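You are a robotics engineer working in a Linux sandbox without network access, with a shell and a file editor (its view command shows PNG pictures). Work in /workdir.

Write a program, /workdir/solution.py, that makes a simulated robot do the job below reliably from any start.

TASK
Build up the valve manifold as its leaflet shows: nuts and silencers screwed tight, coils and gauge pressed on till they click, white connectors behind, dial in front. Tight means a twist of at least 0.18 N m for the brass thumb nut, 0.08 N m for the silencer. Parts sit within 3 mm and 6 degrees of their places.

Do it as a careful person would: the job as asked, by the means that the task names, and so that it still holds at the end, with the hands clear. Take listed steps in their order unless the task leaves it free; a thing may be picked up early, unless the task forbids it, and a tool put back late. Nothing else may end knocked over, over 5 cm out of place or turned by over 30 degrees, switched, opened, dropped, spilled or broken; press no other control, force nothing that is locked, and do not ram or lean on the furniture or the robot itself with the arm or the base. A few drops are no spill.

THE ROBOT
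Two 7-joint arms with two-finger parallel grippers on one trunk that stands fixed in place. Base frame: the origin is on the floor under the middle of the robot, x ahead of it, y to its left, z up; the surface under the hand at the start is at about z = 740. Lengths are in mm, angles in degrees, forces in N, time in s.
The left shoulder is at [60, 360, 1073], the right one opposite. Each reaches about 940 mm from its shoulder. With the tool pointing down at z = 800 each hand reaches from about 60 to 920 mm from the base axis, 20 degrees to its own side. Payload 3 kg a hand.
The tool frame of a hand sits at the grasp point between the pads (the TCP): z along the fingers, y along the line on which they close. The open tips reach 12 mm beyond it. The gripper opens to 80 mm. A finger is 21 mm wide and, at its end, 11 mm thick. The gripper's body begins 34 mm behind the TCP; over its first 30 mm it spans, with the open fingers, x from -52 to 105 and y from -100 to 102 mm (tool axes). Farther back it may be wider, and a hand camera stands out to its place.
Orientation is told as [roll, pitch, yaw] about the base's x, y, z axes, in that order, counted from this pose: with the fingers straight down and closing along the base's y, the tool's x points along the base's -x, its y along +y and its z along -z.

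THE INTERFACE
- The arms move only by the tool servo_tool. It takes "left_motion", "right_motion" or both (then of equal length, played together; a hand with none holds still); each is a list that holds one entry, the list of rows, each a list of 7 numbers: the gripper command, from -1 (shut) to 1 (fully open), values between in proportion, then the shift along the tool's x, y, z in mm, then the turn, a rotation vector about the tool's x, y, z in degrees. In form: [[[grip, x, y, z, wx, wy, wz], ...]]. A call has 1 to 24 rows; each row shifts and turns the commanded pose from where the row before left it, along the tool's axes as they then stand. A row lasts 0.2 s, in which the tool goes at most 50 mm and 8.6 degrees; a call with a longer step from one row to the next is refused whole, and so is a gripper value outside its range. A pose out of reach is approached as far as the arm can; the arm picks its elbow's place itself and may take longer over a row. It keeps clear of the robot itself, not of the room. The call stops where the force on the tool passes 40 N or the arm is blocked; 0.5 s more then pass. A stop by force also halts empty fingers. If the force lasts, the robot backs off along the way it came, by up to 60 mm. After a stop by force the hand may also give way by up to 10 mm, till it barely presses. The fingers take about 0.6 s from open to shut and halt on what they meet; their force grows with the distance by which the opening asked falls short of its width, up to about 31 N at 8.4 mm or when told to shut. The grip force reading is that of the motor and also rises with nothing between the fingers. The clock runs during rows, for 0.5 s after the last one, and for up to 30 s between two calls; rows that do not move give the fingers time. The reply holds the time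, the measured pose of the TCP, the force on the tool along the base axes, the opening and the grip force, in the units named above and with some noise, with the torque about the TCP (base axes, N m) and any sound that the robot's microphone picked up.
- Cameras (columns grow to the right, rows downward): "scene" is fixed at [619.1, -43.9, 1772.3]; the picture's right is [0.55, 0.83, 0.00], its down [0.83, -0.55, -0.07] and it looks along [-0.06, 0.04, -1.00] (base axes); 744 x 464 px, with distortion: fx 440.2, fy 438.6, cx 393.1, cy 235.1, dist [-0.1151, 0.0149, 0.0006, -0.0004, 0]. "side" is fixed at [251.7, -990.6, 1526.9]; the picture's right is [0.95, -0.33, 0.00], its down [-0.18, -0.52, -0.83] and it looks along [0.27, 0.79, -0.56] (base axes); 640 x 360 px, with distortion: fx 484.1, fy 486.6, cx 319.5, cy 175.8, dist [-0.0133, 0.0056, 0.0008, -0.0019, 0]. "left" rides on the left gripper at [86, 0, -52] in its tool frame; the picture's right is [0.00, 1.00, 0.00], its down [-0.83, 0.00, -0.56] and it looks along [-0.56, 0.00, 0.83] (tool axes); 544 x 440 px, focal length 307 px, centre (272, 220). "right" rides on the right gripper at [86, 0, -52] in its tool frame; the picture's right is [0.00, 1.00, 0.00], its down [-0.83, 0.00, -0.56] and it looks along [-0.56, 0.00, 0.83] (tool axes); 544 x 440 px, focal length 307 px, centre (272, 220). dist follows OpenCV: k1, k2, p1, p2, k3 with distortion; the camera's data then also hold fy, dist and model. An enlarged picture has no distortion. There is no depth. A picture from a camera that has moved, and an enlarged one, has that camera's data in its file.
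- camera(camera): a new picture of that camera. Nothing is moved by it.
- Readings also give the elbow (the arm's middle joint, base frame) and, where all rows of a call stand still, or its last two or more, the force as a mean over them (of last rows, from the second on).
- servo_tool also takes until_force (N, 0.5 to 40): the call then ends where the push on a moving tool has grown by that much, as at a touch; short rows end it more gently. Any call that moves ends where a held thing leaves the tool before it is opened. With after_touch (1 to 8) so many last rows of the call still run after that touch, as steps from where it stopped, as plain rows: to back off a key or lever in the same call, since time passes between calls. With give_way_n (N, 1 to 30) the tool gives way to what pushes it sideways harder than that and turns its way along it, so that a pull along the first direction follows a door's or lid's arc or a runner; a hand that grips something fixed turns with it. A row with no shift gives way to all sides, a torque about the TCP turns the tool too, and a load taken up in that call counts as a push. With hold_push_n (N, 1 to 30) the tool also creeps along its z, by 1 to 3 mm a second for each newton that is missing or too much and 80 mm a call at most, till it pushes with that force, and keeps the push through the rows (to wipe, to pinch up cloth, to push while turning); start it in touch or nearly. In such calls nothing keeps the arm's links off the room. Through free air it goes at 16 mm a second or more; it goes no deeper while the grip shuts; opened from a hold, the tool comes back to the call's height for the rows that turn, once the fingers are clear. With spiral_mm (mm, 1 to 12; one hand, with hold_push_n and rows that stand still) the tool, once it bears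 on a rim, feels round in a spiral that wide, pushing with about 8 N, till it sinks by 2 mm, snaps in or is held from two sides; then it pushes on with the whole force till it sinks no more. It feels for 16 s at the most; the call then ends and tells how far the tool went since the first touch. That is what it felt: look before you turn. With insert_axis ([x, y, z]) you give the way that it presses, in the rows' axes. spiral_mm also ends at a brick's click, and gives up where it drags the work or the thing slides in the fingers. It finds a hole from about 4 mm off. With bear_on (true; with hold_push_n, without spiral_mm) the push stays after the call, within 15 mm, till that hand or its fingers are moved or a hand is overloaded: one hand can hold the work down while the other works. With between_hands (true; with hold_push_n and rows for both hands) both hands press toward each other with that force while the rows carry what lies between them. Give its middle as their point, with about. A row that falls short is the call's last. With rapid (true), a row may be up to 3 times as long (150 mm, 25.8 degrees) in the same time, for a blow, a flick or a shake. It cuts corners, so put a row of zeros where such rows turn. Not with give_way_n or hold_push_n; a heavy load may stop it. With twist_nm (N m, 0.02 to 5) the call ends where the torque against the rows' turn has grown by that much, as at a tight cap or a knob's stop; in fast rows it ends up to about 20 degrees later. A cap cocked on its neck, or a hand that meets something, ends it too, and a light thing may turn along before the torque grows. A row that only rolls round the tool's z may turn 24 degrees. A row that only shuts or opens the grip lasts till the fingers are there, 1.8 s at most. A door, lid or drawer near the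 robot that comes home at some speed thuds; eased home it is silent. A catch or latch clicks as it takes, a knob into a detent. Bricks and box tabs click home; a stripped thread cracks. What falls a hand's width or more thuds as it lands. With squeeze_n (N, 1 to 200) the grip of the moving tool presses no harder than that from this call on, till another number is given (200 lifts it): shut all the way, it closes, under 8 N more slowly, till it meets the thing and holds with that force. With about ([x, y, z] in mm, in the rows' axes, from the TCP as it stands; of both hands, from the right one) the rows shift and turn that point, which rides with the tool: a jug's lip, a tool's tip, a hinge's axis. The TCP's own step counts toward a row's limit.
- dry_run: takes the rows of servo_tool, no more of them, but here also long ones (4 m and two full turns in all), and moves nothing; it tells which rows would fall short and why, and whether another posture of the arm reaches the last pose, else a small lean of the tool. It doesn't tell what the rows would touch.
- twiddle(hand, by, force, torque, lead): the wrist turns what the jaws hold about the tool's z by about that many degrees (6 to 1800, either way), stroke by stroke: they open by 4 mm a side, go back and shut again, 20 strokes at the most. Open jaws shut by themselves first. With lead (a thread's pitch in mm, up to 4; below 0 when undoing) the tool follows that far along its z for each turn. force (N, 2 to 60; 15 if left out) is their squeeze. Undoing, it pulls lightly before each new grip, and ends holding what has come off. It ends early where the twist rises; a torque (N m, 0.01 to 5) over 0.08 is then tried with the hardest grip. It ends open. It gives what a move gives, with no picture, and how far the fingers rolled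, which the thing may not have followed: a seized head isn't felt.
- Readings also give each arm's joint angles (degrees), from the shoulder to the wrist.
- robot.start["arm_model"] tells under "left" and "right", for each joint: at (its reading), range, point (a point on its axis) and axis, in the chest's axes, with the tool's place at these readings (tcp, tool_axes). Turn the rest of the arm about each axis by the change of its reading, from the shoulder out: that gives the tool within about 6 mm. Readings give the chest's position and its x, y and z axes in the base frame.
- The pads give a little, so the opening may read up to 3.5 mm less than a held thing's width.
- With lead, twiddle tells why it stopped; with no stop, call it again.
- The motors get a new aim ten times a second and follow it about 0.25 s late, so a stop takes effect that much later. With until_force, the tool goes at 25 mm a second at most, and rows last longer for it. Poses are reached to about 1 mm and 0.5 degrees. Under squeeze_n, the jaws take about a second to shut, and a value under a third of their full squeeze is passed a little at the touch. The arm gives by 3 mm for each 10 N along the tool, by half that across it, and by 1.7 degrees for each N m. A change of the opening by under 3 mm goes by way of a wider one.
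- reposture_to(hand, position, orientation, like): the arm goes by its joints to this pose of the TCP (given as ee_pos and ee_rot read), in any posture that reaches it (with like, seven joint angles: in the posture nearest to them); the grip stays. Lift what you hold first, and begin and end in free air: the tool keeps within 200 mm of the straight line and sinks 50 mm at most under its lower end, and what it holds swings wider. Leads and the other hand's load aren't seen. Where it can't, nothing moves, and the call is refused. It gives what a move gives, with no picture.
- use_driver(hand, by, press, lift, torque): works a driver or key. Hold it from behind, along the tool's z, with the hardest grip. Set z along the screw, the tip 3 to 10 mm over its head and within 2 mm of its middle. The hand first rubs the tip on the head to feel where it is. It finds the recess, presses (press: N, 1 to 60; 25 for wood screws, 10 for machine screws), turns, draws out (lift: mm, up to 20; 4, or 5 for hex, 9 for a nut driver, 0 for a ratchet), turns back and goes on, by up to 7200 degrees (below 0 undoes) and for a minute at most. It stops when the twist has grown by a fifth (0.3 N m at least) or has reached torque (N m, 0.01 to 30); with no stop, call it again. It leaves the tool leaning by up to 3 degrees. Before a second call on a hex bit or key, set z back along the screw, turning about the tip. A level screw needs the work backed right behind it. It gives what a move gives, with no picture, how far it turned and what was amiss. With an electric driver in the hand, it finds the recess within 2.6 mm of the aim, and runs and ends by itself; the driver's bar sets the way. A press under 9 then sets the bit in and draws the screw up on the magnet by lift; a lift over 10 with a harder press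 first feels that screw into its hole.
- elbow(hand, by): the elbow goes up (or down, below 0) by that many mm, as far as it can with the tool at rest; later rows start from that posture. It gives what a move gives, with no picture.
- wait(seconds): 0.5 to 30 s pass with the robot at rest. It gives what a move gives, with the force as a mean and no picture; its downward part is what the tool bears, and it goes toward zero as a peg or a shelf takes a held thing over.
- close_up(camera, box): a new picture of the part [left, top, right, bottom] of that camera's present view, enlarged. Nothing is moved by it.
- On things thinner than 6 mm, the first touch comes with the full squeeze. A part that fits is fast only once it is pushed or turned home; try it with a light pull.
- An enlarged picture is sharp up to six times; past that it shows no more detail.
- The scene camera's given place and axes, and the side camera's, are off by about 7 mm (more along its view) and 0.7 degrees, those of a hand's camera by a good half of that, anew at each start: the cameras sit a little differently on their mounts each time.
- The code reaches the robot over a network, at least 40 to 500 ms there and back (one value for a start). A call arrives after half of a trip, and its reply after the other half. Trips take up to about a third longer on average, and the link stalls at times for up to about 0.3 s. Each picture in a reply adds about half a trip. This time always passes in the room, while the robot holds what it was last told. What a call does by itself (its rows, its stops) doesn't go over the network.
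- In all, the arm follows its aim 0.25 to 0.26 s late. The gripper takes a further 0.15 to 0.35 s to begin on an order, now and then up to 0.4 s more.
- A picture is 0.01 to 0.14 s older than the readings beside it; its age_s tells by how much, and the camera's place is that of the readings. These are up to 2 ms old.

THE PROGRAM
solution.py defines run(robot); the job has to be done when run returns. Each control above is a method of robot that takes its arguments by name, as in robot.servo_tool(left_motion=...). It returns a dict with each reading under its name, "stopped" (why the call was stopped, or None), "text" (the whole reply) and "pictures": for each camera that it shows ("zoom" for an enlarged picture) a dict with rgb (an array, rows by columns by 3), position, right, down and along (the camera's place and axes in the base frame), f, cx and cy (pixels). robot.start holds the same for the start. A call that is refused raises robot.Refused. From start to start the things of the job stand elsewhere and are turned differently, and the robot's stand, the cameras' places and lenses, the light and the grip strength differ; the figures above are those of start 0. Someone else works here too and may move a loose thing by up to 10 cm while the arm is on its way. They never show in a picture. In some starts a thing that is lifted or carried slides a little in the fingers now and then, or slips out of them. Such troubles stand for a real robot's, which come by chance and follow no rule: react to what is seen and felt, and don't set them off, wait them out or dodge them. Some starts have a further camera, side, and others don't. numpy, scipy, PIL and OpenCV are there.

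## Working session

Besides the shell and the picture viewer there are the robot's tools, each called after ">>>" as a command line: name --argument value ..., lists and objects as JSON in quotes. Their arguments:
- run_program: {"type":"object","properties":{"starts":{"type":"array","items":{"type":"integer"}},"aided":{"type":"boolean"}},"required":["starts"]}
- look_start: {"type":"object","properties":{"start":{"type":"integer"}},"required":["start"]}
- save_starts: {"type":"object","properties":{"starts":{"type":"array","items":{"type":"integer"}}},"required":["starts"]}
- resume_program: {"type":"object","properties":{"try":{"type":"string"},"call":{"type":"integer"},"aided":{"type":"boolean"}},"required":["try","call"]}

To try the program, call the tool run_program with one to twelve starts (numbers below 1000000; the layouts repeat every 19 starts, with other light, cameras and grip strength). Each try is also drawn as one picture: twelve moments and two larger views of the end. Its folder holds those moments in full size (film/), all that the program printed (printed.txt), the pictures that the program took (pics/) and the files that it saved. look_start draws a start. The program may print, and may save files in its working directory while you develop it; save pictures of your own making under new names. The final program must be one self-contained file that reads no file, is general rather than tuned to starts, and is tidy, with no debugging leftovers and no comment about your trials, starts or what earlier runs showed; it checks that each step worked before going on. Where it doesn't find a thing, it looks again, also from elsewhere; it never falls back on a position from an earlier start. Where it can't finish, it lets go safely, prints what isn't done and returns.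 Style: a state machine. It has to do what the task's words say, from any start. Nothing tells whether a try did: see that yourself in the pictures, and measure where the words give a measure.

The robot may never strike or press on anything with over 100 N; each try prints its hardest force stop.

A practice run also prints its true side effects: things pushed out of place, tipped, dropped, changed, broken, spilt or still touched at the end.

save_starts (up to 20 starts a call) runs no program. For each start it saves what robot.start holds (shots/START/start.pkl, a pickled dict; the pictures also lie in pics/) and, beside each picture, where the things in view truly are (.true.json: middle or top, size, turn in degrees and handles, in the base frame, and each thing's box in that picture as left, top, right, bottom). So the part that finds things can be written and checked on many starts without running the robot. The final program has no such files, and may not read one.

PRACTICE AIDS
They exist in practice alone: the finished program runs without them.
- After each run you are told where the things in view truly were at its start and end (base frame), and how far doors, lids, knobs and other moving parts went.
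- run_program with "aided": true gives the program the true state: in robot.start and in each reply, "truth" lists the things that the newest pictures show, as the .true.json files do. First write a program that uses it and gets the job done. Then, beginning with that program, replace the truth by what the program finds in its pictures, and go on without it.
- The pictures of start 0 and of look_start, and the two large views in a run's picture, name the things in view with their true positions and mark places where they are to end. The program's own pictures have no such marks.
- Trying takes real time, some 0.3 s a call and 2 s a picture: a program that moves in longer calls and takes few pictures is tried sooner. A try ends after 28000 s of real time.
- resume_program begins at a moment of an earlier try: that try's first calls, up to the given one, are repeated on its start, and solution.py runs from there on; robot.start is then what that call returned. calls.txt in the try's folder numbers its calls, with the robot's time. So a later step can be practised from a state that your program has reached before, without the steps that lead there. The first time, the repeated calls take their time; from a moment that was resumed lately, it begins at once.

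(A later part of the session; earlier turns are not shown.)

```bash
cd /workdir; cat src/10_base.py src/20_shapes.py
```

```text
"""Builds up the valve manifold as its leaflet shows.

Lengths are in mm, angles in degrees, forces in N. A pose is a 4 x 4 matrix in the
base frame unless its name says otherwise.
"""
import collections
import dataclasses
import functools
import itertools
import math
import re

import cv2
import numpy as np
from scipy.optimize import least_squares
from scipy.spatial.transform import Rotation


class Trouble(Exception):
    """A step did not go as planned."""


# ---------------------------------------------------------------- poses

def vec(*values):
    return np.array(values, float)


def unit(v):
    return v / np.maximum(np.linalg.norm(v, axis=-1, keepdims=True), 1e-9)


def shift(x=0.0, y=0.0, z=0.0):
    pose = np.eye(4)
    pose[:3, 3] = x, y, z
    return pose


def turn(x=0.0, y=0.0, z=0.0):
    """The pose of a rotation vector."""
    pose = np.eye(4)
    pose[:3, :3] = cv2.Rodrigues(np.radians(vec(x, y, z)))[0]
    return pose


def inverse(pose):
    result = np.eye(4)
    result[:3, :3] = pose[:3, :3].T
    result[:3, 3] = -pose[:3, 3] @ pose[:3, :3]
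    return result


def apply(pose, points):
    return np.asarray(points, float) @ pose[:3, :3].T + pose[:3, 3]


def rotation_vector(pose):
    return np.degrees(Rotation.from_matrix(pose[:3, :3]).as_rotvec())


def placed(pose, position):
    """The same orientation at another position."""
    result = pose.copy()
    result[:3, 3] = position
    return result


def blend(start, end, share):
    """The pose that share of the way from one pose to another."""
    change = inverse(start) @ end
    return start @ shift(*share * change[:3, 3]) @ turn(*share * rotation_vector(change))


def swing(start, end):
    """The shortest rotation vector that takes one direction into another."""
    axis = np.cross(start, end)
    return unit(axis) * math.degrees(math.atan2(np.linalg.norm(axis), np.dot(start, end)))


def angle_between(a, b):
    return math.degrees(math.acos(np.clip(unit(a) @ unit(b), -1, 1)))


def heading(direction):
    return math.degrees(math.atan2(direction[1], direction[0]))


def distance(a, b):
    return float(np.linalg.norm(a[:3, 3] - b[:3, 3]))


def twist(a, b):
    return float(np.linalg.norm(rotation_vector(inverse(a) @ b)))


UP = vec(0, 0, 1)
DOWN = turn(y=180)


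def tool_down(yaw=0.0, pitch=0.0):
    """A hand pointing down; a positive pitch makes its camera look down more steeply."""
    return turn(z=yaw) @ turn(y=pitch) @ DOWN


# ---------------------------------------------------------------- shapes

def spread(start, end, spacing):
    """Points on the lines from start to end."""
    count = math.ceil(np.linalg.norm(end - start, axis=-1).max() / spacing) + 1
    return np.linspace(start, end, count).reshape(-1, 3)


class Solid:
    """A convex prism: an outline drawn up from one height to another in its own frame."""

    def __init__(self, outline, low, high, colour, frame=None):
        frame = np.eye(4) if frame is None else frame
        outline = np.array(outline, float)
        sides = np.roll(outline, -1, axis=0) - outline
        walls = unit(np.stack([sides[:, 1], -sides[:, 0], np.zeros(len(sides))], axis=1))
        self.colour, self.is_round = colour, len(outline) > 8
        self.bottom, self.top = (apply(frame, np.c_[outline, np.full(len(outline), z)]) for z in (low, high))
        self.corners = np.concatenate([self.bottom, self.top])
        self.normals = np.concatenate([walls, [-UP, UP]]) @ frame[:3, :3].T
        self.offsets = (self.corners @ self.normals.T).max(axis=0)
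        self.centre = self.corners.mean(axis=0)
        self.radius = np.linalg.norm(self.corners - self.centre, axis=1).max()

    def edges(self):
        """Start, end, the normals of both faces, and whether the faces blend."""
        count = len(self.bottom)
        for k in range(count):
            following = (k + 1) % count
            yield self.bottom[k], self.bottom[following], self.normals[k], self.normals[-2], False
            yield self.top[k], self.top[following], self.normals[k], self.normals[-1], False
            yield self.bottom[k], self.top[k], self.normals[k], self.normals[k - 1], self.is_round

    def gap(self, points):
        """Roughly the distance of points from the solid, negative inside it."""
        return (points @ self.normals.T - self.offsets).max(axis=-1)

    def hides(self, points, eye, grow):
        """Whether the solid, grown by that much, stands between the points and the eye."""
        ahead = points @ self.normals.T - self.offsets - grow
        rate = (eye - points) @ self.normals.T
        crossing = -ahead / np.where(abs(rate) < 1e-9, 1e-9, rate)
        enter = np.where(rate < 0, crossing, 0).max(axis=1)
        leave = np.where(rate >= 0, crossing, 1).min(axis=1)
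        return np.maximum(enter, 0) < np.minimum(leave, 1)

    def rims(self, spacing):
        """Points along the lower and the upper outline."""
        return [np.concatenate([spread(a, b, spacing) for a, b in zip(ring, np.roll(ring, -1, axis=0))])
                for ring in (self.bottom, self.top)]

    def skin(self, spacing):
        """Points that cover the solid's surface."""
        rims = self.rims(spacing)
        points = np.concatenate([spread(*rims, spacing)] + [spread(rim, rim * 0 + rim.mean(0), spacing) for rim in rims])
        cells = np.round(points / (0.75 * spacing)).astype(int)
        return np.concatenate([points[np.unique(cells, axis=0, return_index=True)[1]], self.corners])

    def patches(self, spacing):
        """Points on the faces, and for each its normal times the area that it stands for."""
        stride = max(1, len(self.bottom) // 8)
        low, high = self.bottom[::stride], self.top[::stride]
        quads = [(low[k - 1], low[k], high[k], high[k - 1]) for k in range(len(low))]
        for ring in (low[::-1], high):
            middle = ring.mean(axis=0)
            quads += [ring] if len(ring) == 4 else [(middle, ring[k - 1], ring[k], middle) for k in range(len(ring))]
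        points, areas = [], []
        for a, b, c, d in quads:
            counts = [max(1, round(np.linalg.norm(side) / spacing)) for side in (b - a, c - b)]
            for u, v in itertools.product(*((np.arange(count) + 0.5) / count for count in counts)):
                along, across = (1 - v) * (b - a) + v * (c - d), (1 - u) * (d - a) + u * (c - b)
                points.append(a + u * (b - a) + v * across)
                areas.append(np.cross(along, across) / np.prod(counts))
        return np.array(points), np.array(areas)


def box(xs, ys, zs, colour=None):
    return Solid([(xs[0], ys[0]), (xs[1], ys[0]), (xs[1], ys[1]), (xs[0], ys[1])], *zs, colour)


def rod(radius, zs, colour=None, frame=None, sides=24):
    angles = (np.arange(sides) + 0.5) * 2 * math.pi / sides
    return Solid(radius * np.c_[np.cos(angles), np.sin(angles)], *zs, colour, frame)


class Shape:
    """Solids with round marks on their faces, and points along their edges and on their faces.

    rests are the shape's own directions that can point up when it lies on the table;
    blanks are solids within which its faces have no certain colour.
    """

    def __init__(self, solids, rings=(), rests=((0, 0, 1),), blanks=(), spacing=2.0, bevel=0.35, roughness=0.35):
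        self.solids, self.rests, self.roughness = solids, unit(np.array(rests, float)), roughness
        self.colour = solids[0].colour
        self.least_agreement = 0.22 if self.colour in ("steel", "white") else 0.3
        self.corners = np.concatenate([solid.corners for solid in solids])
        self.centre = (self.corners.min(axis=0) + self.corners.max(axis=0)) / 2
        self.radius = np.linalg.norm(self.corners - self.centre, axis=1).max()
        self.main_axis = 2 if solids[0].is_round else int(np.ptp(self.corners, axis=0).argmax())
        self.skin = np.concatenate([solid.skin(1.5 * spacing) for solid in solids])
        self.hull = np.concatenate([points for solid in solids
                                    for points in [solid.skin(2.5 * spacing)] + solid.rims(4 if solid.is_round else 1.2)])
        marks = []
        for solid in solids:
            for start, end, first, second, blends in solid.edges():
                count = max(1, round(np.linalg.norm(end - start) / spacing))
                outward = unit(first + second)
                for share in (np.arange(count) + 0.5) / count:
                    point = start + share * (end - start) - (0 if blends else bevel) * outward
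                    marks.append((point, unit(end - start), first, second, outward, blends, False, solid.colour))
        for frame, radius in rings:
            for angle in np.arange(0, 360, 30 if radius < 10 else 10):
                rim = frame @ turn(z=angle) @ shift(radius)
                marks.append((rim[:3, 3], rim[:3, 1], rim[:3, 2], rim[:3, 2], -rim[:3, 0], False, True, self.colour))
        (self.points, self.tangents, self.first, self.second,
         self.outward, self.blends, self.is_ring, self.colours) = map(np.array, zip(*marks))
        self.patches, patch = [], max(4.5, math.sqrt(np.linalg.norm(solids[0].patches(100)[1], axis=1).sum() / 110))
        for solid in solids:
            points, areas = solid.patches(patch)
            bare = self.gap(points + 0.3 * unit(areas)) > 0
            for frame, radius in rings:
                local = apply(inverse(frame), points)
                bare &= (abs(local[:, 2]) > 0.1) | (np.hypot(local[:, 0], local[:, 1]) > radius)
            for blank in blanks:
                bare &= blank.gap(points) > 0
            if bare.any():
                self.patches.append((solid.colour, points[bare], areas[bare]))

    def gap(self, points):
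        return np.min([solid.gap(points) for solid in self.solids], axis=0)

    def resting(self, orientation, place):
        """The pose in which the shape touches the table with its centre over that place."""
        corners = apply(placed(orientation, 0), self.corners - self.centre)
        return placed(orientation, (place[0], place[1], TABLE_Z - corners[:, 2].min())) @ shift(*-self.centre)


def bores(radius, places, low, high):
    """Both mouths of upright holes through a part."""
    return [(frame, radius) for x, y in places for frame in (shift(x, y, high), shift(x, y, low) @ DOWN)]


def valve_shape(colour):
    return Shape([box((-28, 28), (-10, 10), (0, 24), colour), rod(4, (24, 42), "steel", shift(ARMATURE_X), 12),
                  box((-28.35, -23), (-10.35, 10.35), (8.2, 23.7), "black")],
                 rests=[(0, 0, 1), (0, 1, 0), (0, -1, 0), (1, 0, 0), (-1, 0, 0), (0.45, 0, -1)],
                 blanks=[box((-18, 18), (-11, 11), (8, 23)), rod(8, (23, 43), frame=shift(ARMATURE_X))])


TABLE_Z = 740.0
MANIFOLD_HEIGHT = 32.0
ARMATURE_X = 14.0
STUD_X, STUD_Y = -16.0, 86.0
STATIONS = (54.0, 18.0, -18.0, -54.0)
PORTS = np.array([(x, y, 0) for y in STATIONS for x in (-10, 0, 10)], float)
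PINS = np.array([(x, y, 0) for y in STATIONS for x in (-21, 21)], float)
SOCKETS = np.array([(8, 127, 0), (12, -124, 0), (12, -170, 0)], float)

RACK_HOLES = np.array([(0, 60, 0), (0, 0, 0), (0, -52, 0)], float)

MANIFOLD = Shape(
    [box((-32, 32), (-192, 147), (-26, 0), "steel"), box((-36, 36), (-210, 165), (-32, -26), "black")]
    + [rod(3, (0, 45), "steel", shift(STUD_X, y), 8) for y in (-STUD_Y, STUD_Y)]
    + [rod(2, (0, 9), "steel", shift(*pin), 6) for pin in PINS]
    + [rod(6, (32, 46), "steel", shift(0, y, -15) @ turn(y=-90), 8) for y in STATIONS + (127,)], spacing=3)
RACK = Shape(
    [box((-20, 20), (-70, 80), (-17, 0), "steel"), box((-34, 34), (-70, 280), (-20, -17), "steel")]
    + [box((-24, 24), (y - 5, y + 5), (-17, -11), "steel") for y in (115, 165, 215, 265)], spacing=4)
LEAFLET = Shape([box((0, 60), (-275, 240), (0, 340), "white")], spacing=30)
LEAFLET_LEAN = 18.0

SHAPES = {
    "gasket": Shape([box((-28, 28), (-10, 10), (0, 2), "orange")],
                    bores(2.75, [(x, 0) for x in (-21, -10, 0, 10, 21)], 0, 2), bevel=0.15),
    "blue valve": valve_shape("blue"),
    "yellow valve": valve_shape("yellow"),
    "red valve": valve_shape("red"),
    "block": Shape([box((-28, 28), (-10, 10), (0, 24), "green")], [(shift(x) @ DOWN, 2.75) for x in (-21, 21)],
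                   rests=[(0, 0, 1), (0, 1, 0), (1, 0, 0), (0, 0, -1)]),
    "bar": Shape([box((-9, 9), (-97, 97), (0, 8), "steel")], bores(3.75, [(0, -STUD_Y), (0, STUD_Y)], 0, 8),
                 rests=[(0, 0, 1), (1, 0, 0)], spacing=3.5),
    "nut": Shape([rod(13, (5.3, 15), "brass"), rod(8, (0, 5.3), "brass", sides=12)], bores(3.4, [(0, 0)], 0, 15),
                 rests=[(0, 0, 1), (0, 0, -1), (1, 0, 0)], bevel=0.2, roughness=0.45),
    "coil": Shape([box((-11, 11), (-11, 11), (0, 24), "black"), box((11, 18.7), (-8, 8), (4, 20), "white")],
                  bores(4.5, [(0, 0)], 0, 24), rests=[(0, 0, 1), (0, 1, 0), (1, 0, 0), (-1, 0, 0)],
                  spacing=1.5, bevel=0.45),
    "silencer": Shape([rod(10.9, (6, 34), "white"), rod(8.4, (0, 6), "brass", sides=12),
                       rod(4.7, (-8, 0), "brass", sides=12)], rests=[(1, 0, 0), (0, 0, -1)], roughness=0.7),
    "gauge": Shape([rod(20, (-10, 10), "black", shift(z=30.3) @ turn(y=90), 32),
                    box((-7, 7), (-7, 7), (0, 11), "brass"), rod(4, (-12, 0), "steel", sides=12)],
                   [(shift(-10, 0, 30.3) @ turn(y=-90), 18.1)],
                   rests=[(1, 0, 0), (-1, 0, 0), (0, 1, 0.38), (0, -1, 0.38)]),
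}
HALF_TURNS = [np.eye(4), turn(z=180)]
ALL_TURNS = [turn(z=angle) for angle in range(0, 360, 15)]


def twins(kind):
    """The turns about its own z that leave a part as it was."""
    if kind in ("nut", "silencer"):
        return ALL_TURNS
    return HALF_TURNS if kind in ("gasket", "block", "bar") else HALF_TURNS[:1]
```

```bash
cd /workdir; cat src/30_view.py src/32_colour.py src/35_calib.py src/40_fit.py
```

```text
# ---------------------------------------------------------------- pictures

CAMERA_IN_TOOL = np.array([[0, -0.8264, -0.5631, 86], [1, 0, 0, 0],
                           [0, -0.5631, 0.8264, -52], [0, 0, 0, 1]])
PICTURE_SIZE, FOCAL = vec(544, 440), 307


class Lens:
    """What is learnt about a hand's camera: its true mount and its colour cast."""

    def __init__(self):
        self.mount = CAMERA_IN_TOOL.copy()
        self.gain = np.ones(3, np.float32)


class View:
    """What a hand's camera takes in at a pose and an opening of the hand, with the picture if there is one."""

    def __init__(self, lens, tool, opening, picture=None):
        self.lens, self.tool, self.opening = lens, tool, opening
        self.focal, self.size, self.centre = FOCAL, PICTURE_SIZE, PICTURE_SIZE / 2 - 0.5
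        self.maps = {}
        if picture is not None:
            self.rgb = np.asarray(picture["rgb"], np.uint8)
            self.focal, self.size = picture["f"], vec(*self.rgb.shape[1::-1])
            self.centre = vec(picture["cx"], picture["cy"]) - 0.5

    @property
    def camera(self):
        return self.tool @ self.lens.mount

    def project(self, points):
        local = apply(inverse(self.camera), points)
        return self.centre + self.focal * local[..., :2] / np.maximum(local[..., 2:], 1.0)

    def rays(self, pixels):
        flat = (np.asarray(pixels, float) - self.centre) / self.focal
        return np.concatenate([flat, np.ones_like(flat[..., :1])], -1) @ self.camera[:3, :3].T

    def onto(self, pixels, height):
        """Where the rays of these pixels meet a level plane."""
        eye, rays = self.camera[:3, 3], self.rays(pixels)
        return eye + rays * ((height - eye[2]) / np.minimum(rays[..., 2:], -1e-3))

    def scale(self, points):
        """Pixels per mm at these points."""
        return self.focal / np.maximum(apply(inverse(self.camera), points)[..., 2], 1.0)

    @property
    def magnification(self):
        """Pixels per mm on the bench, in the middle of the picture."""
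        return float(self.scale(self.onto(self.size / 2, TABLE_Z + 10)))

    def covers(self, pixels, margin=2):
        return np.all((pixels >= margin) & (pixels <= self.size - 1 - margin), axis=-1)

    def grey(self):
        return cv2.cvtColor(self.rgb, cv2.COLOR_RGB2GRAY).astype(np.float32)

    def smoothed(self, step=1.0):
        """Colours without the camera's cast, blurred to suit samples that many pixels apart."""
        sigma = 0.6 if step < 1.5 else 1.0 if step < 3 else 1.8
        if sigma not in self.maps:
            self.maps[sigma] = cv2.GaussianBlur(self.rgb.astype(np.float32), (0, 0), sigma) * (self.lens.gain / 255)
        return self.maps[sigma]


def sample(image, pixels):
    pixels = np.asarray(pixels, np.float32)
    return cv2.remap(image, pixels[..., 0], pixels[..., 1], cv2.INTER_LINEAR,
                     borderMode=cv2.BORDER_REPLICATE)


def plane_grid(xs, ys, z=0.0):
    x, y = np.meshgrid(xs, ys, indexing="ij")
    return np.stack([x, y, np.full(x.shape, z)], axis=-1)


def disc(radius):
    size = 2 * int(round(radius)) + 1
    return cv2.getStructuringElement(cv2.MORPH_ELLIPSE, (size, size))


HUES = {"orange": (13.3, 6, 0.45), "red": (2.8, 6, 0.5), "yellow": (48, 7, 0.55), "brass": (40.5, 6.5, 0.42),
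        "green": (131, 25, 0.25), "blue": (218, 12, 0.45)}
GREYS = ("steel", "white", "black")
TABLE_COLOUR = vec(155, 148, 136)


def ramp(values, low, high):
    return np.clip((values - low) / (high - low), 0, 1)


def likeness(colours, name):
    """From 0 to 1, how much each colour looks like the named one."""
    hue, saturation, value = cv2.split(cv2.cvtColor(np.ascontiguousarray(colours, np.float32), cv2.COLOR_RGB2HSV))
    if name in HUES:
        middle, width, least = HUES[name]
        off = abs((hue - middle + 180) % 360 - 180)
        vivid = ramp(saturation, least - 0.12, least + 0.05) * ramp(value, 0.06, 0.14)
        return vivid * ramp(off, 1.4 * width, 0.7 * width)
    if name == "black":
        return ramp(value, 0.4, 0.27) * ramp(saturation * value, 0.07, 0.035)
    warmth = (colours[..., 0] - colours[..., 2]) / (value + 0.02)
    if name == "white":
        return ramp(value, 0.22, 0.4) * ramp(saturation, 0.22, 0.14) * ramp(warmth, 0.1, 0.05) * ramp(warmth, -0.08, -0.03)
    return ramp(saturation, 0.4, 0.28) * ramp(warmth, 0.07, 0.0)


def colour_gain(view, manifold):
    """The gains that give the table around the manifold its proper colour."""
    grid = plane_grid(np.r_[-95:-55:4, 50:125:4], np.arange(-250, 250, 4), -MANIFOLD_HEIGHT)
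    pixels = view.project(apply(manifold, grid))
    colours = sample(view.rgb.astype(np.float32) + 1, pixels)[view.covers(pixels)]
    brightness = colours.mean(axis=1, keepdims=True)
    return (TABLE_COLOUR / np.median(colours / brightness, axis=0) / np.median(brightness)).astype(np.float32)


# ---------------------------------------------------------------- manifold and camera mounts

def dark_spots(view, frame, xs, ys, radius):
    """How much darker than its surroundings each point of the frame's plane looks."""
    step = xs[1] - xs[0]
    pixels = view.project(apply(frame, plane_grid(xs, ys)))
    flat = cv2.GaussianBlur(sample(view.grey(), pixels), (0, 0), 0.6)
    around = cv2.morphologyEx(flat, cv2.MORPH_CLOSE, disc(radius / step))
    return (1 - flat / np.maximum(around, 20)) * (around > 20) * view.covers(pixels)


def match_manifold(view, frame, reach, yaws):
    """The level pose near the frame that best explains the holes and pins in the view."""
    step = 0.75
    xs = np.arange(-reach[0] - 90, reach[0] + 90, step)
    ys = np.arange(-reach[1] - 190, reach[1] + 190, step)
    small, large = (cv2.GaussianBlur(dark_spots(view, frame, xs, ys, radius), (0, 0), 1.3)
                    for radius in (4.5, 9))
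    sight = apply(inverse(frame), view.camera[:3, 3])
    pins = PINS + vec(*(-4 * sight[:2] / sight[2]), 0)
    rows, columns = int(2 * reach[0] / step), int(2 * reach[1] / step)
    best = 0, frame
    for yaw in yaws:
        total = np.zeros((rows, columns), np.float32)
        for spots, points, weight in ((small, PORTS, 1), (small, pins, 0.5), (large, SOCKETS, 1)):
            for x, y, _ in apply(turn(z=yaw), points):
                i, j = int(round((x + 90) / step)), int(round((y + 190) / step))
                total += weight * np.minimum(spots[i:i + rows, j:j + columns], 0.45)
        i, j = np.unravel_index(total.argmax(), total.shape)
        if total[i, j] > best[0]:
            best = total[i, j], frame @ shift(i * step - reach[0], j * step - reach[1]) @ turn(z=yaw)
    return best


def port_pixels(view, frame):
    """The ports that the view shows clearly: their places on the manifold and their pixels."""
    xs = np.arange(-6, 6.01, 0.2)
    grid = plane_grid(xs, xs)
    radius = np.linalg.norm(grid, axis=-1)
    grey, found = view.grey(), []
    for port in PORTS:
        centre = port.copy()
        for _ in range(4):
            pixels = view.project(apply(frame, centre + grid))
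            patch = sample(grey, pixels)
            dark, light = np.median(patch[radius < 1.8]), np.percentile(patch[abs(radius - 4) < 0.5], 35)
            weight = np.clip((light - patch) / max(light - dark, 1) * 2 - 0.5, 0, 1) * (radius < 4)
            centre = centre + (grid * weight[..., None]).sum((0, 1)) / max(weight.sum(), 1)
        is_round = weight[abs(radius - 3.7) < 0.3].mean() < 0.06 and weight[radius < 2].mean() > 0.9
        if is_round and dark < 0.75 * light and view.covers(pixels).all():
            found.append((port, view.project(apply(frame, centre))))
    return found


def adjust(sightings, frame):
    """Fits the manifold's pose and the cameras' mounts to the ports seen.

    The mounts are updated in place. Returns the pose and the misfit in mm.
    """
    lenses = list({id(view.lens): view.lens for view, _ in sightings}.values())

    def unpack(x):
        for k, lens in enumerate(lenses):
            error = x[4 + 6 * k:10 + 6 * k]
            lens.mount = CAMERA_IN_TOOL @ shift(*error[:3]) @ turn(*error[3:])
        return frame @ shift(*x[:3]) @ turn(z=x[3])

    def misfits(x):
        pose, result = unpack(x), []
        for view, found in sightings:
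            points = apply(pose, [port for port, _ in found])
            result.append((view.project(points) - [pixel for _, pixel in found]) / view.scale(points)[:, None])
        return np.concatenate(result).ravel()

    weights = np.concatenate([[0, 0, 0.02, 0]] + [[0.03] * 3 + [0.3] * 3] * len(lenses))
    x = least_squares(lambda x: np.concatenate([misfits(x), weights * x]), np.zeros(len(weights)),
                      loss="soft_l1", f_scale=0.3).x
    return unpack(x), float(np.sqrt(np.mean(misfits(x) ** 2)))


# ---------------------------------------------------------------- fitting shapes to pictures

FREE = vec(0.01, 0.01, 0.01, 0.01, 0.01, 0.01)
LEVEL = vec(0.01, 0.01, 50, 50, 50, 0.01)
BETWEEN_PADS = vec(10, 5, 0.1, 5, 0.5, 5)


@functools.cache
def finger_solids(opening):
    half = opening / 2
    outlines = ([(-7, half), (11.5, half), (11.5, half + 15), (-7, half + 15)],
                [(-36, half + 9), (-7, half + 6), (-7, half + 16), (-25, half + 26), (-36, half + 26)])
    return [Solid([(z, sign * y) for z, y in outline][::sign], -10, 10, None, turn(y=-90))
            for outline in outlines for sign in (1, -1)]


def in_sight(view, points, others, grow=1.0):
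    """Which points are in the picture, and hidden neither by the fingers nor by other things."""
    eye = view.camera[:3, 3]
    seen = view.covers(view.project(points), 4) & ((points - eye) @ view.camera[:3, 2] > 20)
    middle = points.mean(axis=0)
    spread = np.linalg.norm(points - middle, axis=1).max()
    sight = unit(eye - middle)
    for solids, pose, margin in [(finger_solids(round(view.opening)), view.tool, grow)] + [(s.solids, p, -0.6) for s, p in others]:
        back = inverse(pose)
        centres = apply(pose, [solid.centre for solid in solids]) - middle
        aside = np.linalg.norm(np.cross(centres, sight), axis=1)
        for solid, offset in zip(solids, aside):
            if offset < solid.radius + spread + 2:
                seen &= ~solid.hides(apply(back, points), apply(back, eye), margin)
    return seen


class Edges:
    """The edges that one view shows near those of a shape in a pose."""

    def __init__(self, shape, pose, view, others, reach):
        eye = apply(inverse(pose), view.camera[:3, 3])
        sight = eye - shape.points
        first, second = ((normals * sight).sum(axis=1) > 0 for normals in (shape.first, shape.second))
        chosen = np.flatnonzero((first != second) | (first & second & ~shape.blends))
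        for solid in shape.solids:
            chosen = chosen[~solid.hides(shape.points[chosen], eye, -0.5)]
        self.total = len(chosen)
        if len(chosen):
            chosen = chosen[in_sight(view, apply(pose, shape.points[chosen]), others)]
        self.count = len(chosen)
        if not self.count:
            return
        self.index, self.shape = chosen, shape
        local = shape.points[chosen]
        points = apply(pose, local)
        across = unit(np.cross(shape.tangents[chosen], sight[chosen]))
        across *= np.sign((across * shape.outward[chosen]).sum(axis=1, keepdims=True) + 1e-9)
        self.jacobian = np.c_[across, np.radians(np.cross(local - shape.centre, across))]
        self.pixel = float(1 / view.scale(points).mean())
        step = max(0.7 * self.pixel, reach / 12)
        span = math.ceil(reach / step) + 3
        offsets = np.arange(-span, span + 1) * step
        lines = local[:, None] + offsets[:, None] * across[:, None]
        along = shape.tangents[chosen][:, None] * np.where(shape.is_ring[chosen], 0.3, 0.6)[:, None, None]
        image = view.smoothed(step / self.pixel)
        colours = np.mean([sample(image, view.project(apply(pose, lines + k * along))) for k in (-1, 0, 1)], axis=0)
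        roots = np.sqrt(colours + 0.02)
        change = np.linalg.norm(roots[:, 2:] - roots[:, :-2], axis=-1)
        strength = change / (change + 0.035)
        like = np.zeros(colours.shape[:2], np.float32)
        for colour in set(shape.colours[chosen]):
            rows = shape.colours[chosen] == colour
            like[rows] = np.maximum(likeness(colours[rows], colour), 0.4 * (colour in ("steel", "white")))
        self.is_outline = (first != second)[chosen] | shape.is_ring[chosen]
        inside, outside = np.maximum(like[:, :-6], like[:, 1:-5]), np.minimum(like[:, 6:], like[:, 5:-1])
        fits = np.where(self.is_outline[:, None], inside * (1 - 0.5 * outside), np.maximum(inside, outside))
        before, here, after = change[:, 1:-3], change[:, 2:-2], change[:, 3:-1]
        peaks = strength[:, 2:-2] * (0.15 + 0.85 * fits) * (here > before) * (here >= after)
        places = offsets[3:-3] + step * np.clip(0.5 * (after - before) / (2 * here - before - after + 1e-6), -0.5, 0.5)
        best = np.argsort(-peaks, axis=1)[:, :4]
        self.places, self.peaks = np.take_along_axis(places, best, 1), np.take_along_axis(peaks, best, 1)

    def support(self):
        """For each edge point, how well the picture bears it out, from 0 to 1."""
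        width = math.hypot(self.shape.roughness, 0.7 * self.pixel)
        return (self.peaks * np.exp(-0.5 * (self.places / width) ** 2)).max(axis=1)


def nudge(shape, pose, change):
    """The pose shifted and turned about the shape's centre, in its own axes."""
    return pose @ shift(*(shape.centre + change[:3])) @ turn(*change[3:]) @ shift(*-shape.centre)


def refine(shape, pose, views, others=(), reach=3.0, stiffness=FREE, frame=None):
    """Moves the shape till its edges lie on those of the views.

    stiffness weighs the shifts and turns that lead away from the given pose, along the axes
    of the frame, or else along those of the base and about the shape's centre.
    """
    start = pose
    frame = shift(*apply(pose, shape.centre)) if frame is None else frame
    lever = np.cross(np.eye(3), apply(inverse(pose), frame[:3, 3]) - shape.centre).T
    to_frame = np.kron(np.eye(2), (inverse(frame) @ pose)[:3, :3])
    to_frame[:3, 3:] = to_frame[:3, :3] @ np.radians(lever)
    spring = to_frame.T @ np.diag(stiffness) @ to_frame
    for reach in [r for r in (reach, reach / 2, reach / 4) if r > 1.2] + [1.2, 0.8]:
        found = [edges for edges in (Edges(shape, pose, view, others, max(reach, 2 / view.scale(pose[:3, 3])))
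                                     for view in views) if edges.count]
        if not found:
            break
        jacobian, places, peaks = (np.concatenate([getattr(edges, name) for edges in found])
                                   for name in ("jacobian", "places", "peaks"))
        blur = np.concatenate([np.full(edges.count, 0.7 * edges.pixel) for edges in found])[:, None]
        back = np.r_[apply(inverse(pose) @ start, shape.centre) - shape.centre, rotation_vector(inverse(pose) @ start)]
        change = np.zeros(6)
        for width in np.geomspace(0.6 * reach, 0.2 * reach, 8):
            variance = width ** 2 + blur ** 2
            weights = peaks ** 2 * np.exp(-0.5 * (places - (jacobian @ change)[:, None]) ** 2 / variance)
            weights /= (weights.sum(axis=1, keepdims=True) + 0.08) * variance * 20
            change = np.linalg.solve((jacobian.T * weights.sum(axis=1)) @ jacobian + spring,
                                     jacobian.T @ (weights * places).sum(axis=1) + spring @ back)
        pose = nudge(shape, pose, change)
    return pose


class Fit:
    """A pose of a shape, and how well some views bear it out."""

    def __init__(self, shape, pose, views, others=()):
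        self.shape, self.pose, self.views, self.others = shape, pose, views, others
        found = [Edges(shape, pose, view, others, max(1.2, 2.5 / view.scale(pose[:3, 3]))) for view in views]
        found = [edges for edges in found if edges.count > 0.2 * edges.total]
        support = np.concatenate([[0]] + [edges.support() for edges in found])
        weights = np.concatenate([[1]] + [np.where(edges.is_outline, 1, 0.5) / edges.pixel for edges in found])
        self.agreement, self.weight = float(support @ weights / weights.sum()), weights.sum()

    def merit(self):
        """A measure for choosing between poses of one thing; it counts the colours of small features too."""
        total = (self.agreement - 0.12) * self.weight * (1 + 0.05 * self.pose[2, 2])
        features = [patch for patch in self.shape.patches if patch[0] != self.shape.colour]
        for view, (colour, points, areas) in itertools.product(self.views, features):
            eye, placed_points = apply(inverse(self.pose), view.camera[:3, 3]), apply(self.pose, points)
            seen = in_sight(view, placed_points, self.others) & ~self.shape.solids[0].hides(points, eye, -0.3)
            like = likeness(sample(view.smoothed(), view.project(placed_points)[None]), colour)[0]
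            total += 0.2 * view.scale(self.pose[:3, 3]) * (seen * np.maximum(areas @ unit(eye), 0)) @ (like - 0.4)
        return total


@functools.cache
def lookalikes(shape):
    """The turns that leave a shape's main body about where it was."""
    body, found = shape.solids[0], []
    for rotation in Rotation.create_group("O").as_rotvec(degrees=True):
        change = shift(*body.centre) @ turn(*rotation) @ shift(*-body.centre)
        if body.gap(apply(change, body.corners)).max() < 2.5:
            found.append(change)
    return found


def laid_down(shape, pose, eye, floor):
    """The pose at rest that looks about the same from the eye, or None.

    The shape stands upright with its origin at the floor's height, or without one lies on the table.
    """
    up = min(shape.rests @ pose[:3, :3].T, key=lambda rest: angle_between(rest, UP)) if floor is None else pose[:3, 2]
    centre = apply(pose, shape.centre)
    level = shape.resting(turn(*swing(up, UP)) @ pose, centre)
    if floor is not None:
        level[2, 3] = floor
    rise = apply(level, shape.centre)[2] - centre[2]
    if angle_between(up, UP) > 9 or not -5 < rise < 8:
        return None
    return shift(*(rise * (centre - eye)[:2] / (centre - eye)[2])) @ level


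def fit(shape, pose, views, others, floors):
    """The best fit near a pose; it also tries the shape turned round, and at rest on the table or a floor."""
    pose = refine(shape, pose, views, others)
    turned = [Fit(shape, pose @ change, views, others) for change in lookalikes(shape)]
    fits = []
    for option in sorted(turned, key=lambda option: -option.merit)[:1 + len(turned) // 8]:
        free = refine(shape, option.pose, views, others, 2.0)
        if apply(free, shape.corners)[:, 2].min() > TABLE_Z - 1.5:
            fits.append(Fit(shape, free, views, others))
        for floor in (None, *floors):
            level = laid_down(shape, free, views[-1].camera[:3, 3], floor)
            if level is not None:
                fits.append(Fit(shape, refine(shape, level, views, others, 2.0, LEVEL), views, others))
                fits[-1].merit *= 1.07
    return max(fits, key=lambda option: option.merit, default=Fit(shape, pose, (), others))


def fit_held(shape, pose, view, contact):
    """The best fit of a part that may have slid down between the pads, or swivelled about their contact."""
    closing = view.tool[:3, 1]
    sideways = unit(np.cross(closing, UP))
    frame = shift(*apply(view.tool, contact))
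    frame[:3, :3] = np.stack([sideways, closing, np.cross(sideways, closing)], axis=1)
    options = []
    for slide, angle in itertools.product((0, -3, 3, 7, 11), (0, -10, 10, -22, 22)):
        start = frame @ shift(z=-slide) @ turn(y=angle) @ inverse(frame) @ pose
        result = Fit(shape, refine(shape, start, [view], (), 3.0, BETWEEN_PADS, frame), [view])
        options.append((result.agreement * (1 - 0.012 * abs(slide) - 0.006 * abs(angle) - 0.05 * bool(options)), result))
    return max(options, key=lambda option: option[0])[1]
```

```bash
cd /workdir; cat src/45_scene.py src/50_find.py
```

```text
# ---------------------------------------------------------------- what is known about the bench

BENCH_FRONT = -112.0


@dataclasses.dataclass(eq=False)
class Part:
    kind: str
    pose: np.ndarray

    @property
    def shape(self):
        return SHAPES[self.kind]

    @property
    def centre(self):
        return apply(self.pose, self.shape.centre)


@dataclasses.dataclass(eq=False)
class Seat:
    """A place for a part, and how the part goes in; the heights count from the place."""

    kind: str
    pose: np.ndarray
    entry: float            # the part is lowered by feel from here
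    drop: float             # it may be let go from here
    caught: float           # under this it has gone in, and isn't stopped by a rim
    passes: tuple = ()      # the steps that fasten the part once it is in
    torque: float = 0.0     # N m, for a screwed part
    cost: float = 0.0
    is_spare: bool = False
    passes_done: int = 0

    @property
    def passes_left(self):
        return self.passes[self.passes_done:]

    def height(self, pose):
        return pose[2, 3] - self.pose[2, 3]

    def holds(self, part):
        """Whether the part sits here, or waits here to be pressed or screwed home."""
        aside = np.linalg.norm(part.pose[:2, 3] - self.pose[:2, 3])
        highest = self.caught if self.passes_left else 2.2
        if part.kind != self.kind or aside > 2.2 or not -2.2 < self.height(part.pose) < highest:
            return False
        if self.torque:
            return angle_between(part.pose[:3, 2], UP) < (12 if self.passes_left else 5)
        return min(twist(part.pose @ twin, self.pose) for twin in twins(self.kind)) < 4.5


def leaflet_seats(manifold):
    """The seats in the order in which the leaflet fills them.

    A nut screwed down alone would tip the bar up over the nearest valve, so the nuts take turns:
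    one is run near to the bar, the other levels it, and then each is tightened.
    """
    def seats(kinds, places, *details):
        return [Seat(kind, manifold @ shift(*place), *details) for kind, place in zip(kinds, places)]

    return (seats(["gasket"] * 4, [(0, y, 0) for y in STATIONS], 11, 4, 6)
            + seats(["blue valve", "yellow valve", "block", "red valve"], [(0, y, 2) for y in STATIONS], 9, 2, 4.5)
            + seats(["bar"], [(STUD_X, 0, 26)], 22, 0, 3)
            + seats(["nut"], [(STUD_X, STUD_Y, 34)], 14, 6, 8.7, ("level", "tighten"), 0.26)
            + seats(["nut"], [(STUD_X, -STUD_Y, 34)], 14, 6, 8.7, ("near", "tighten", "tighten"), 0.26)
            + seats(["coil"] * 3, [(ARMATURE_X, STATIONS[k], 26) for k in (0, 1, 3)], 21, 0, 9, ("press",))
            + seats(["gauge"], SOCKETS[:1], 16, 0, 5, ("press",))
            + seats(["silencer"] * 2, SOCKETS[1:], 12, 3, 6.5, ("tighten",), 0.125))


def overlap(shape, pose, other, other_pose, grow):
    """The share of a shape's skin that lies within another shape grown by that much."""
    if np.linalg.norm(apply(pose, shape.centre) - apply(other_pose, other.centre)) > shape.radius + other.radius:
        return 0.0
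    return float(np.mean(other.gap(apply(inverse(other_pose) @ pose, shape.skin[::3])) < grow))


def leaflet_pose(manifold, foot):
    return manifold @ shift(foot, 0, -MANIFOLD_HEIGHT) @ turn(y=LEAFLET_LEAN)


class Scene:
    """The fixed things and the parts, where they were last seen."""

    def __init__(self, manifold):
        self.manifold, self.seats = manifold, leaflet_seats(manifold)
        self.rack, self.leaflet = None, leaflet_pose(manifold, 200)
        self.parts, self.shunned = [], []

    def occupant(self, seat):
        return next((part for part in self.parts if seat.holds(part)), None)

    def open_seats(self):
        return [seat for seat in self.seats if seat.passes_left or not self.occupant(seat)]

    def next_seat(self):
        seats = self.open_seats()
        if seats and seats[0].kind == "nut":
            nuts = [seat for seat in seats if seat.kind == "nut"]
            return max(nuts, key=lambda seat: len(seat.passes_left) if self.occupant(seat) else math.inf)
        return next(iter(seats), None)

    def loose(self, kind=None):
        return [part for part in self.parts
                if kind in (None, part.kind) and not any(seat.holds(part) for seat in self.seats)]

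    def stands(self, shape):
        """The poses, other than on the table, in which a shape can stand upright."""
        poses = [seat.pose for seat in self.seats if SHAPES[seat.kind] is shape]
        if self.rack is not None and shape in (SHAPES["gauge"], SHAPES["silencer"]):
            poses += [self.rack @ shift(*hole) for hole in RACK_HOLES]
        return poses

    def floors(self, shape, pose):
        return {stand[2, 3] for stand in self.stands(shape) if distance(stand, pose) < 7}

    def things(self, *without):
        fixed = [(MANIFOLD, self.manifold)] + ([] if self.rack is None else [(RACK, self.rack)])
        return fixed + [(part.shape, part.pose) for part in self.parts if part not in without]

    def cloud(self, centre, *without):
        """Points on all the things that a hand at this place could meet."""
        points = np.concatenate([apply(pose, shape.hull) for shape, pose in self.things(*without)])
        away = np.linalg.norm(points - centre, axis=1)
        return points[(away < np.where(points[:, 2] > TABLE_Z + 12, 170, 100)) & (points[:, 2] > TABLE_Z + 1)]

    def gaps(self, points, *without):
        """How far each point is from the nearest thing, as far as that is under 10 mm."""
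        middle = points.mean(axis=0)
        spread = np.linalg.norm(points - middle, axis=1).max()
        gaps = [LEAFLET.gap(apply(inverse(self.leaflet), points))]
        for shape, pose in self.things(*without):
            local, centre = apply(inverse(pose), points), apply(inverse(pose), middle)
            gaps += [solid.gap(local) for solid in shape.solids if solid.gap(centre) < spread + 10]
        return np.min(gaps, axis=0)

    def is_free(self, shape, pose, limit=0.15):
        """Whether a shape in this pose is on the bench and takes room that nothing else has."""
        if apply(inverse(self.manifold) @ pose, shape.centre)[0] < BENCH_FRONT:
            return False
        stands = (MANIFOLD, RACK) if self.floors(shape, pose) else ()
        return all(overlap(shape, pose, other, other_pose, 0.6) < limit + 0.35 if other is shape
                   else overlap(shape, pose, other, other_pose, -1.5) < limit
                   for other, other_pose in self.things() + [(LEAFLET, self.leaflet)] if other not in stands)

    def abroad(self, points):
        """From 0 to 1, how far points lie out among the neighbours' things."""
        y = apply(inverse(self.manifold), points)[..., 1]
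        return ramp(y, -335, -400) + ramp(y, 260, 350)

    def plausibility(self, shape, pose):
        """From 0 to 1, how likely a shape is to lie like this."""
        skin = apply(pose, shape.skin)
        is_flat = (shape.rests @ pose[2, :3] > 0.996) & (skin[:, 2].min() < TABLE_Z + 1.5)
        gap = self.gaps(skin).min()
        support = 1.0 if is_flat[0] else 0.9 if is_flat.any() or gap < 2.5 else 0.75
        clash = ramp(gap, -1.5, -4) if pose[2, 2] < 0.99 else 0
        return support * (1 - 0.15 * self.abroad(pose[:3, 3])) * (1 - 0.3 * clash)

    def leaflet_gap(self, points):
        return LEAFLET.gap(apply(inverse(self.leaflet), points)).min()


# ---------------------------------------------------------------- finding things

LOOKS_LIKE = {"steel": ("black", "white"), "black": ("steel",), "brass": ("yellow",)}
RANDOM = np.random.default_rng(0)


def evidence(view, colour, things, width):
    """Positive where the view shows that colour on something new, negative where it shows another."""
    like = likeness(view.smoothed(), colour).astype(np.float32)
    unsure, explained = (np.zeros(like.shape, np.uint8) for _ in range(2))
    bodies = [(finger_solids(round(view.opening)), view.tool)] + [(shape.solids, pose) for shape, pose in things]
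    for solids, pose in bodies:
        for solid in solids:
            corners = view.project(apply(pose, solid.corners)).clip(-4000, 4000)
            is_alike = solid.colour in LOOKS_LIKE.get(colour, ()) + (None, colour)
            cv2.fillConvexPoly(explained if is_alike else unsure, cv2.convexHull(corners.round().astype(np.int32)), 1)
    explained = cv2.dilate(explained, disc(2))
    like[explained > 0] = 0
    too_wide = round((2.2 if colour in GREYS else 2.7) * width * view.magnification)
    like -= cv2.morphologyEx(like, cv2.MORPH_OPEN, np.ones((too_wide, too_wide), np.uint8))
    image = cv2.GaussianBlur(np.maximum(1.7 * like, np.maximum(0.45 * unsure, 0.65 * explained)) - 0.7, (0, 0), 1.2)
    image[[0, -1]] = image[:, [0, -1]] = 0
    return image.astype(np.float32)


def hot_spots(scene, views, images, spacing, count):
    """The places over the bench at which most views show the colour."""
    grid = apply(scene.manifold, plane_grid(np.arange(BENCH_FRONT, 290, 4), np.arange(-500, 460, 4)))
    images = [cv2.GaussianBlur(np.maximum(image, 0), (0, 0), 4 * view.magnification) for view, image in zip(views, images)]
    layers, heights = [], TABLE_Z + vec(2, 11, 21, 32, 44, 56, 68)
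    for height in heights:
        grid[..., 2] = height
        total, seen = 0, 0.5
        for view, image in zip(views, images):
            pixels = view.project(grid)
            covered = view.covers(pixels)
            total, seen = total + covered * sample(image, pixels), seen + covered
        in_front = LEAFLET.gap(apply(inverse(scene.leaflet), grid)) > 0
        layers.append(total / seen * in_front * (1 - 0.002 * (height - TABLE_Z)))
    heat, level, found = np.max(layers, axis=0) * (1 - 0.6 * scene.abroad(grid)), np.argmax(layers, axis=0), []
    while len(found) < count and heat.max() > 0.12:
        best = np.unravel_index(heat.argmax(), heat.shape)
        found.append(vec(*grid[best][:2], heights[level[best]]))
        heat[np.linalg.norm(grid - grid[best], axis=-1) < spacing] = 0
    return found


def colour_scores(shape, rotations, centres, views, images):
    """For many poses at once, the area of the shape on which the views show its colours."""
    total = 0
    for view, by_colour in zip(views, images):
        camera = inverse(view.camera)
        to_camera, middles = (camera[:3, :3] @ rotations).astype(np.float32), apply(camera, centres).astype(np.float32)
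        sight = -(unit(middles)[:, None] @ to_camera)[:, 0]
        score = 0
        for colour, points, areas in shape.patches:
            local = (points - shape.centre).astype(np.float32) @ to_camera.transpose(0, 2, 1) + middles[:, None]
            pixels = view.centre + view.focal * local[..., :2] / np.maximum(local[..., 2:], 1)
            score += (np.maximum(sight @ areas.T, 0) * sample(by_colour[colour], pixels)).sum(axis=1)
        total += np.where(score > 0, score, 0.5 * score)
    return total / len(views)


def match_colours(shape, spot, views, images, is_plain):
    """The poses near a spot in which the shape covers most of its colours.

    A plain pose is the shape's first rest on the table; otherwise it may lie or lean anyhow.
    """
    count, kept, brood = (500, 2, 50) if is_plain else (2400, 8, 40)
    rests = Rotation.from_rotvec([swing(rest + 1e-6, UP) for rest in shape.rests[:1 if is_plain else None]], degrees=True)
    props = RANDOM.choice([0] if is_plain else [0, 0.25, 0.8], (count, 1))
    turns = (Rotation.from_euler("z", RANDOM.uniform(0, 360, (count, 1)), degrees=True)
             * Rotation.from_rotvec(RANDOM.normal(size=(count, 3)) * props) * rests[RANDOM.integers(len(rests), size=count)])
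    centres = spot + RANDOM.normal(0, 3 + 0.12 * shape.radius, (count, 3)) - 100 * UP * (props == 0)
    for spread in (1.0, 0.7, 0.5, 0.35, 0.2, None):
        rotations = turns.as_matrix()
        lowest = TABLE_Z - (rotations[:, 2] @ (shape.corners - shape.centre).T).min(axis=1)
        centres[:, 2] = np.maximum(centres[:, 2], lowest)
        scores = colour_scores(shape, rotations, centres, views, images)
        scores -= abs(scores) * 0.003 * (centres[:, 2] - lowest)
        best, left = [], scores.copy()
        for _ in range(kept):
            best.append(left.argmax())
            left[rotations[:, :, shape.main_axis] @ rotations[best[-1], :, shape.main_axis] > 0.9] = -np.inf
        if spread is None:
            return [shift(*centres[k]) @ turn(*turns[k].as_rotvec(degrees=True)) @ shift(*-shape.centre)
                    for k in best[:kept // 2] if scores[k] > 0.6 * max(scores.max(), 1)]
        parents = np.repeat(best, brood)
        steps = RANDOM.normal(0, spread, (len(parents), 6))
        steps[::brood] = 0
        steps[:, 2:5] *= RANDOM.random((len(parents), 1)) < (0 if is_plain else 0.6)
        turns = Rotation.from_rotvec(steps[:, 3:] * 5 / shape.radius) * turns[parents]
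        centres = centres[parents] + steps[:, :3] * (3 + 0.06 * shape.radius) * (1, 1, 0.6)


def nearest_views(views, point, count=4):
    """The views that show a point best."""
    showing = [view for view in views if in_sight(view, point[None], ())[0]]
    return sorted(showing, key=lambda view: -view.scale(point) * (1 + view.covers(view.project(point), 40)))[:count]


def candidates(scene, shape, views, is_plain):
    """Yields poses in which a shape would explain colours that nothing in the scene explains."""
    width = np.median(np.ptp(shape.corners, axis=0))
    images = {view: {colour: evidence(view, colour, scene.things() + [(LEAFLET, scene.leaflet)], width)
                     for colour, _, _ in shape.patches} for view in views}
    for spot in hot_spots(scene, views, [images[view][shape.colour] for view in views], 12 + shape.radius / 2, 8):
        chosen = nearest_views(views, spot)
        if chosen:
            yield from match_colours(shape, spot, chosen, [images[view] for view in chosen], is_plain)


def find(scene, shape, views, guesses=()):
    """Yields, best first, the poses of a shape that the views show and the scene doesn't hold yet."""
    def rated(pose, is_final):
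        chosen = nearest_views(views, apply(pose, shape.centre))
        if not chosen or not scene.is_free(shape, pose, 0.45):
            return 0, pose
        if is_final:
            result = fit(shape, pose, chosen, scene.things(), scene.floors(shape, pose))
        else:
            result = Fit(shape, refine(shape, pose, chosen, scene.things(), 3 + shape.radius / 30), chosen, scene.things())
        rating = result.agreement * scene.plausibility(shape, result.pose) * min(0.7 + 0.15 * len(chosen), 1)
        return rating * scene.is_free(shape, result.pose), result.pose

    rough = []
    for poses, least in ((guesses, 1.4), (candidates(scene, shape, views, True), 1.4),
                         (candidates(scene, shape, views, False), 1.0)):
        rough = sorted(rough + [rated(pose, False) for pose in poses], key=lambda entry: -entry[0])
        while True:
            rough = [entry for entry in rough if entry[0] > 0.6 * shape.least_agreement and scene.is_free(shape, entry[1])]
            final = [rated(pose, True) for _, pose in rough[:1 if least > 1 else 3]]
            rating, pose = max(final, key=lambda entry: entry[0], default=(0, None))
            if rating < least * shape.least_agreement:
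                break
            yield pose


def find_leaflet(manifold, views):
    """The pose of the leaflet behind the manifold in which all views agree on its print, or None."""
    grid = plane_grid(np.arange(30, 140, 1.5), np.arange(-200, 150, 1.5))[..., ::-1]
    best = 0.3, None
    for foot in range(170, 320, 2):
        pose = leaflet_pose(manifold, foot)
        prints = []
        for view in views:
            pixels = view.project(apply(pose, grid))
            flat = cv2.GaussianBlur(sample(view.grey(), pixels), (0, 0), 1.0)
            prints.append((flat - cv2.GaussianBlur(flat, (0, 0), 6), view.covers(pixels) & (pixels[..., 1] < 335)))
        scores = [np.corrcoef(first[seen & also], second[seen & also])[0, 1]
                  for (first, seen), (second, also) in itertools.combinations(prints, 2) if (seen & also).sum() > 1500]
        if scores and np.mean(scores) > best[0]:
            best = np.mean(scores), pose
    return best[1]


def review(scene, views, subject=None):
    """Corrects the poses of the parts that the views show well, and forgets those that are gone."""
    loose = scene.loose()
    for part in sorted(scene.parts, key=lambda part: part is not subject):
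        shape, others = part.shape, scene.things(part)
        skin = apply(part.pose, shape.skin[::7])
        showing = [view for view in views if part is subject or in_sight(view, skin, others).mean() > 0.7]
        if len(showing) < 2:
            continue
        is_settled = part is not subject and part not in loose
        if is_settled and Fit(shape, part.pose, showing, others).agreement > 0.6 * shape.least_agreement:
            continue
        result = fit(shape, part.pose, showing, others, scene.floors(shape, part.pose))
        part.pose = result.pose
        if result.agreement < 0.8 * shape.least_agreement:
            scene.parts.remove(part)


def take_stock(scene, views):
    """Brings the scene up to date with the views, and adds the missing things that they show."""
    review(scene, views)
    for kind in ("blue valve", "yellow valve", "red valve", "block", "gasket", "nut", "coil", "gauge", "silencer", "bar"):
        if kind == "coil" and scene.rack is None:
            for pose in itertools.islice(find(scene, RACK, views), 1):
                level = RACK.resting(turn(z=heading(pose[:3, 0])), apply(pose, RACK.centre))
                scene.rack = refine(RACK, level, views, scene.things(), 3.0, LEVEL)
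        missing = sum(seat.kind == kind for seat in scene.seats) - sum(part.kind == kind for part in scene.parts)
        for pose in itertools.islice(find(scene, SHAPES[kind], views, scene.stands(SHAPES[kind])), missing):
            scene.parts.append(Part(kind, pose))
```

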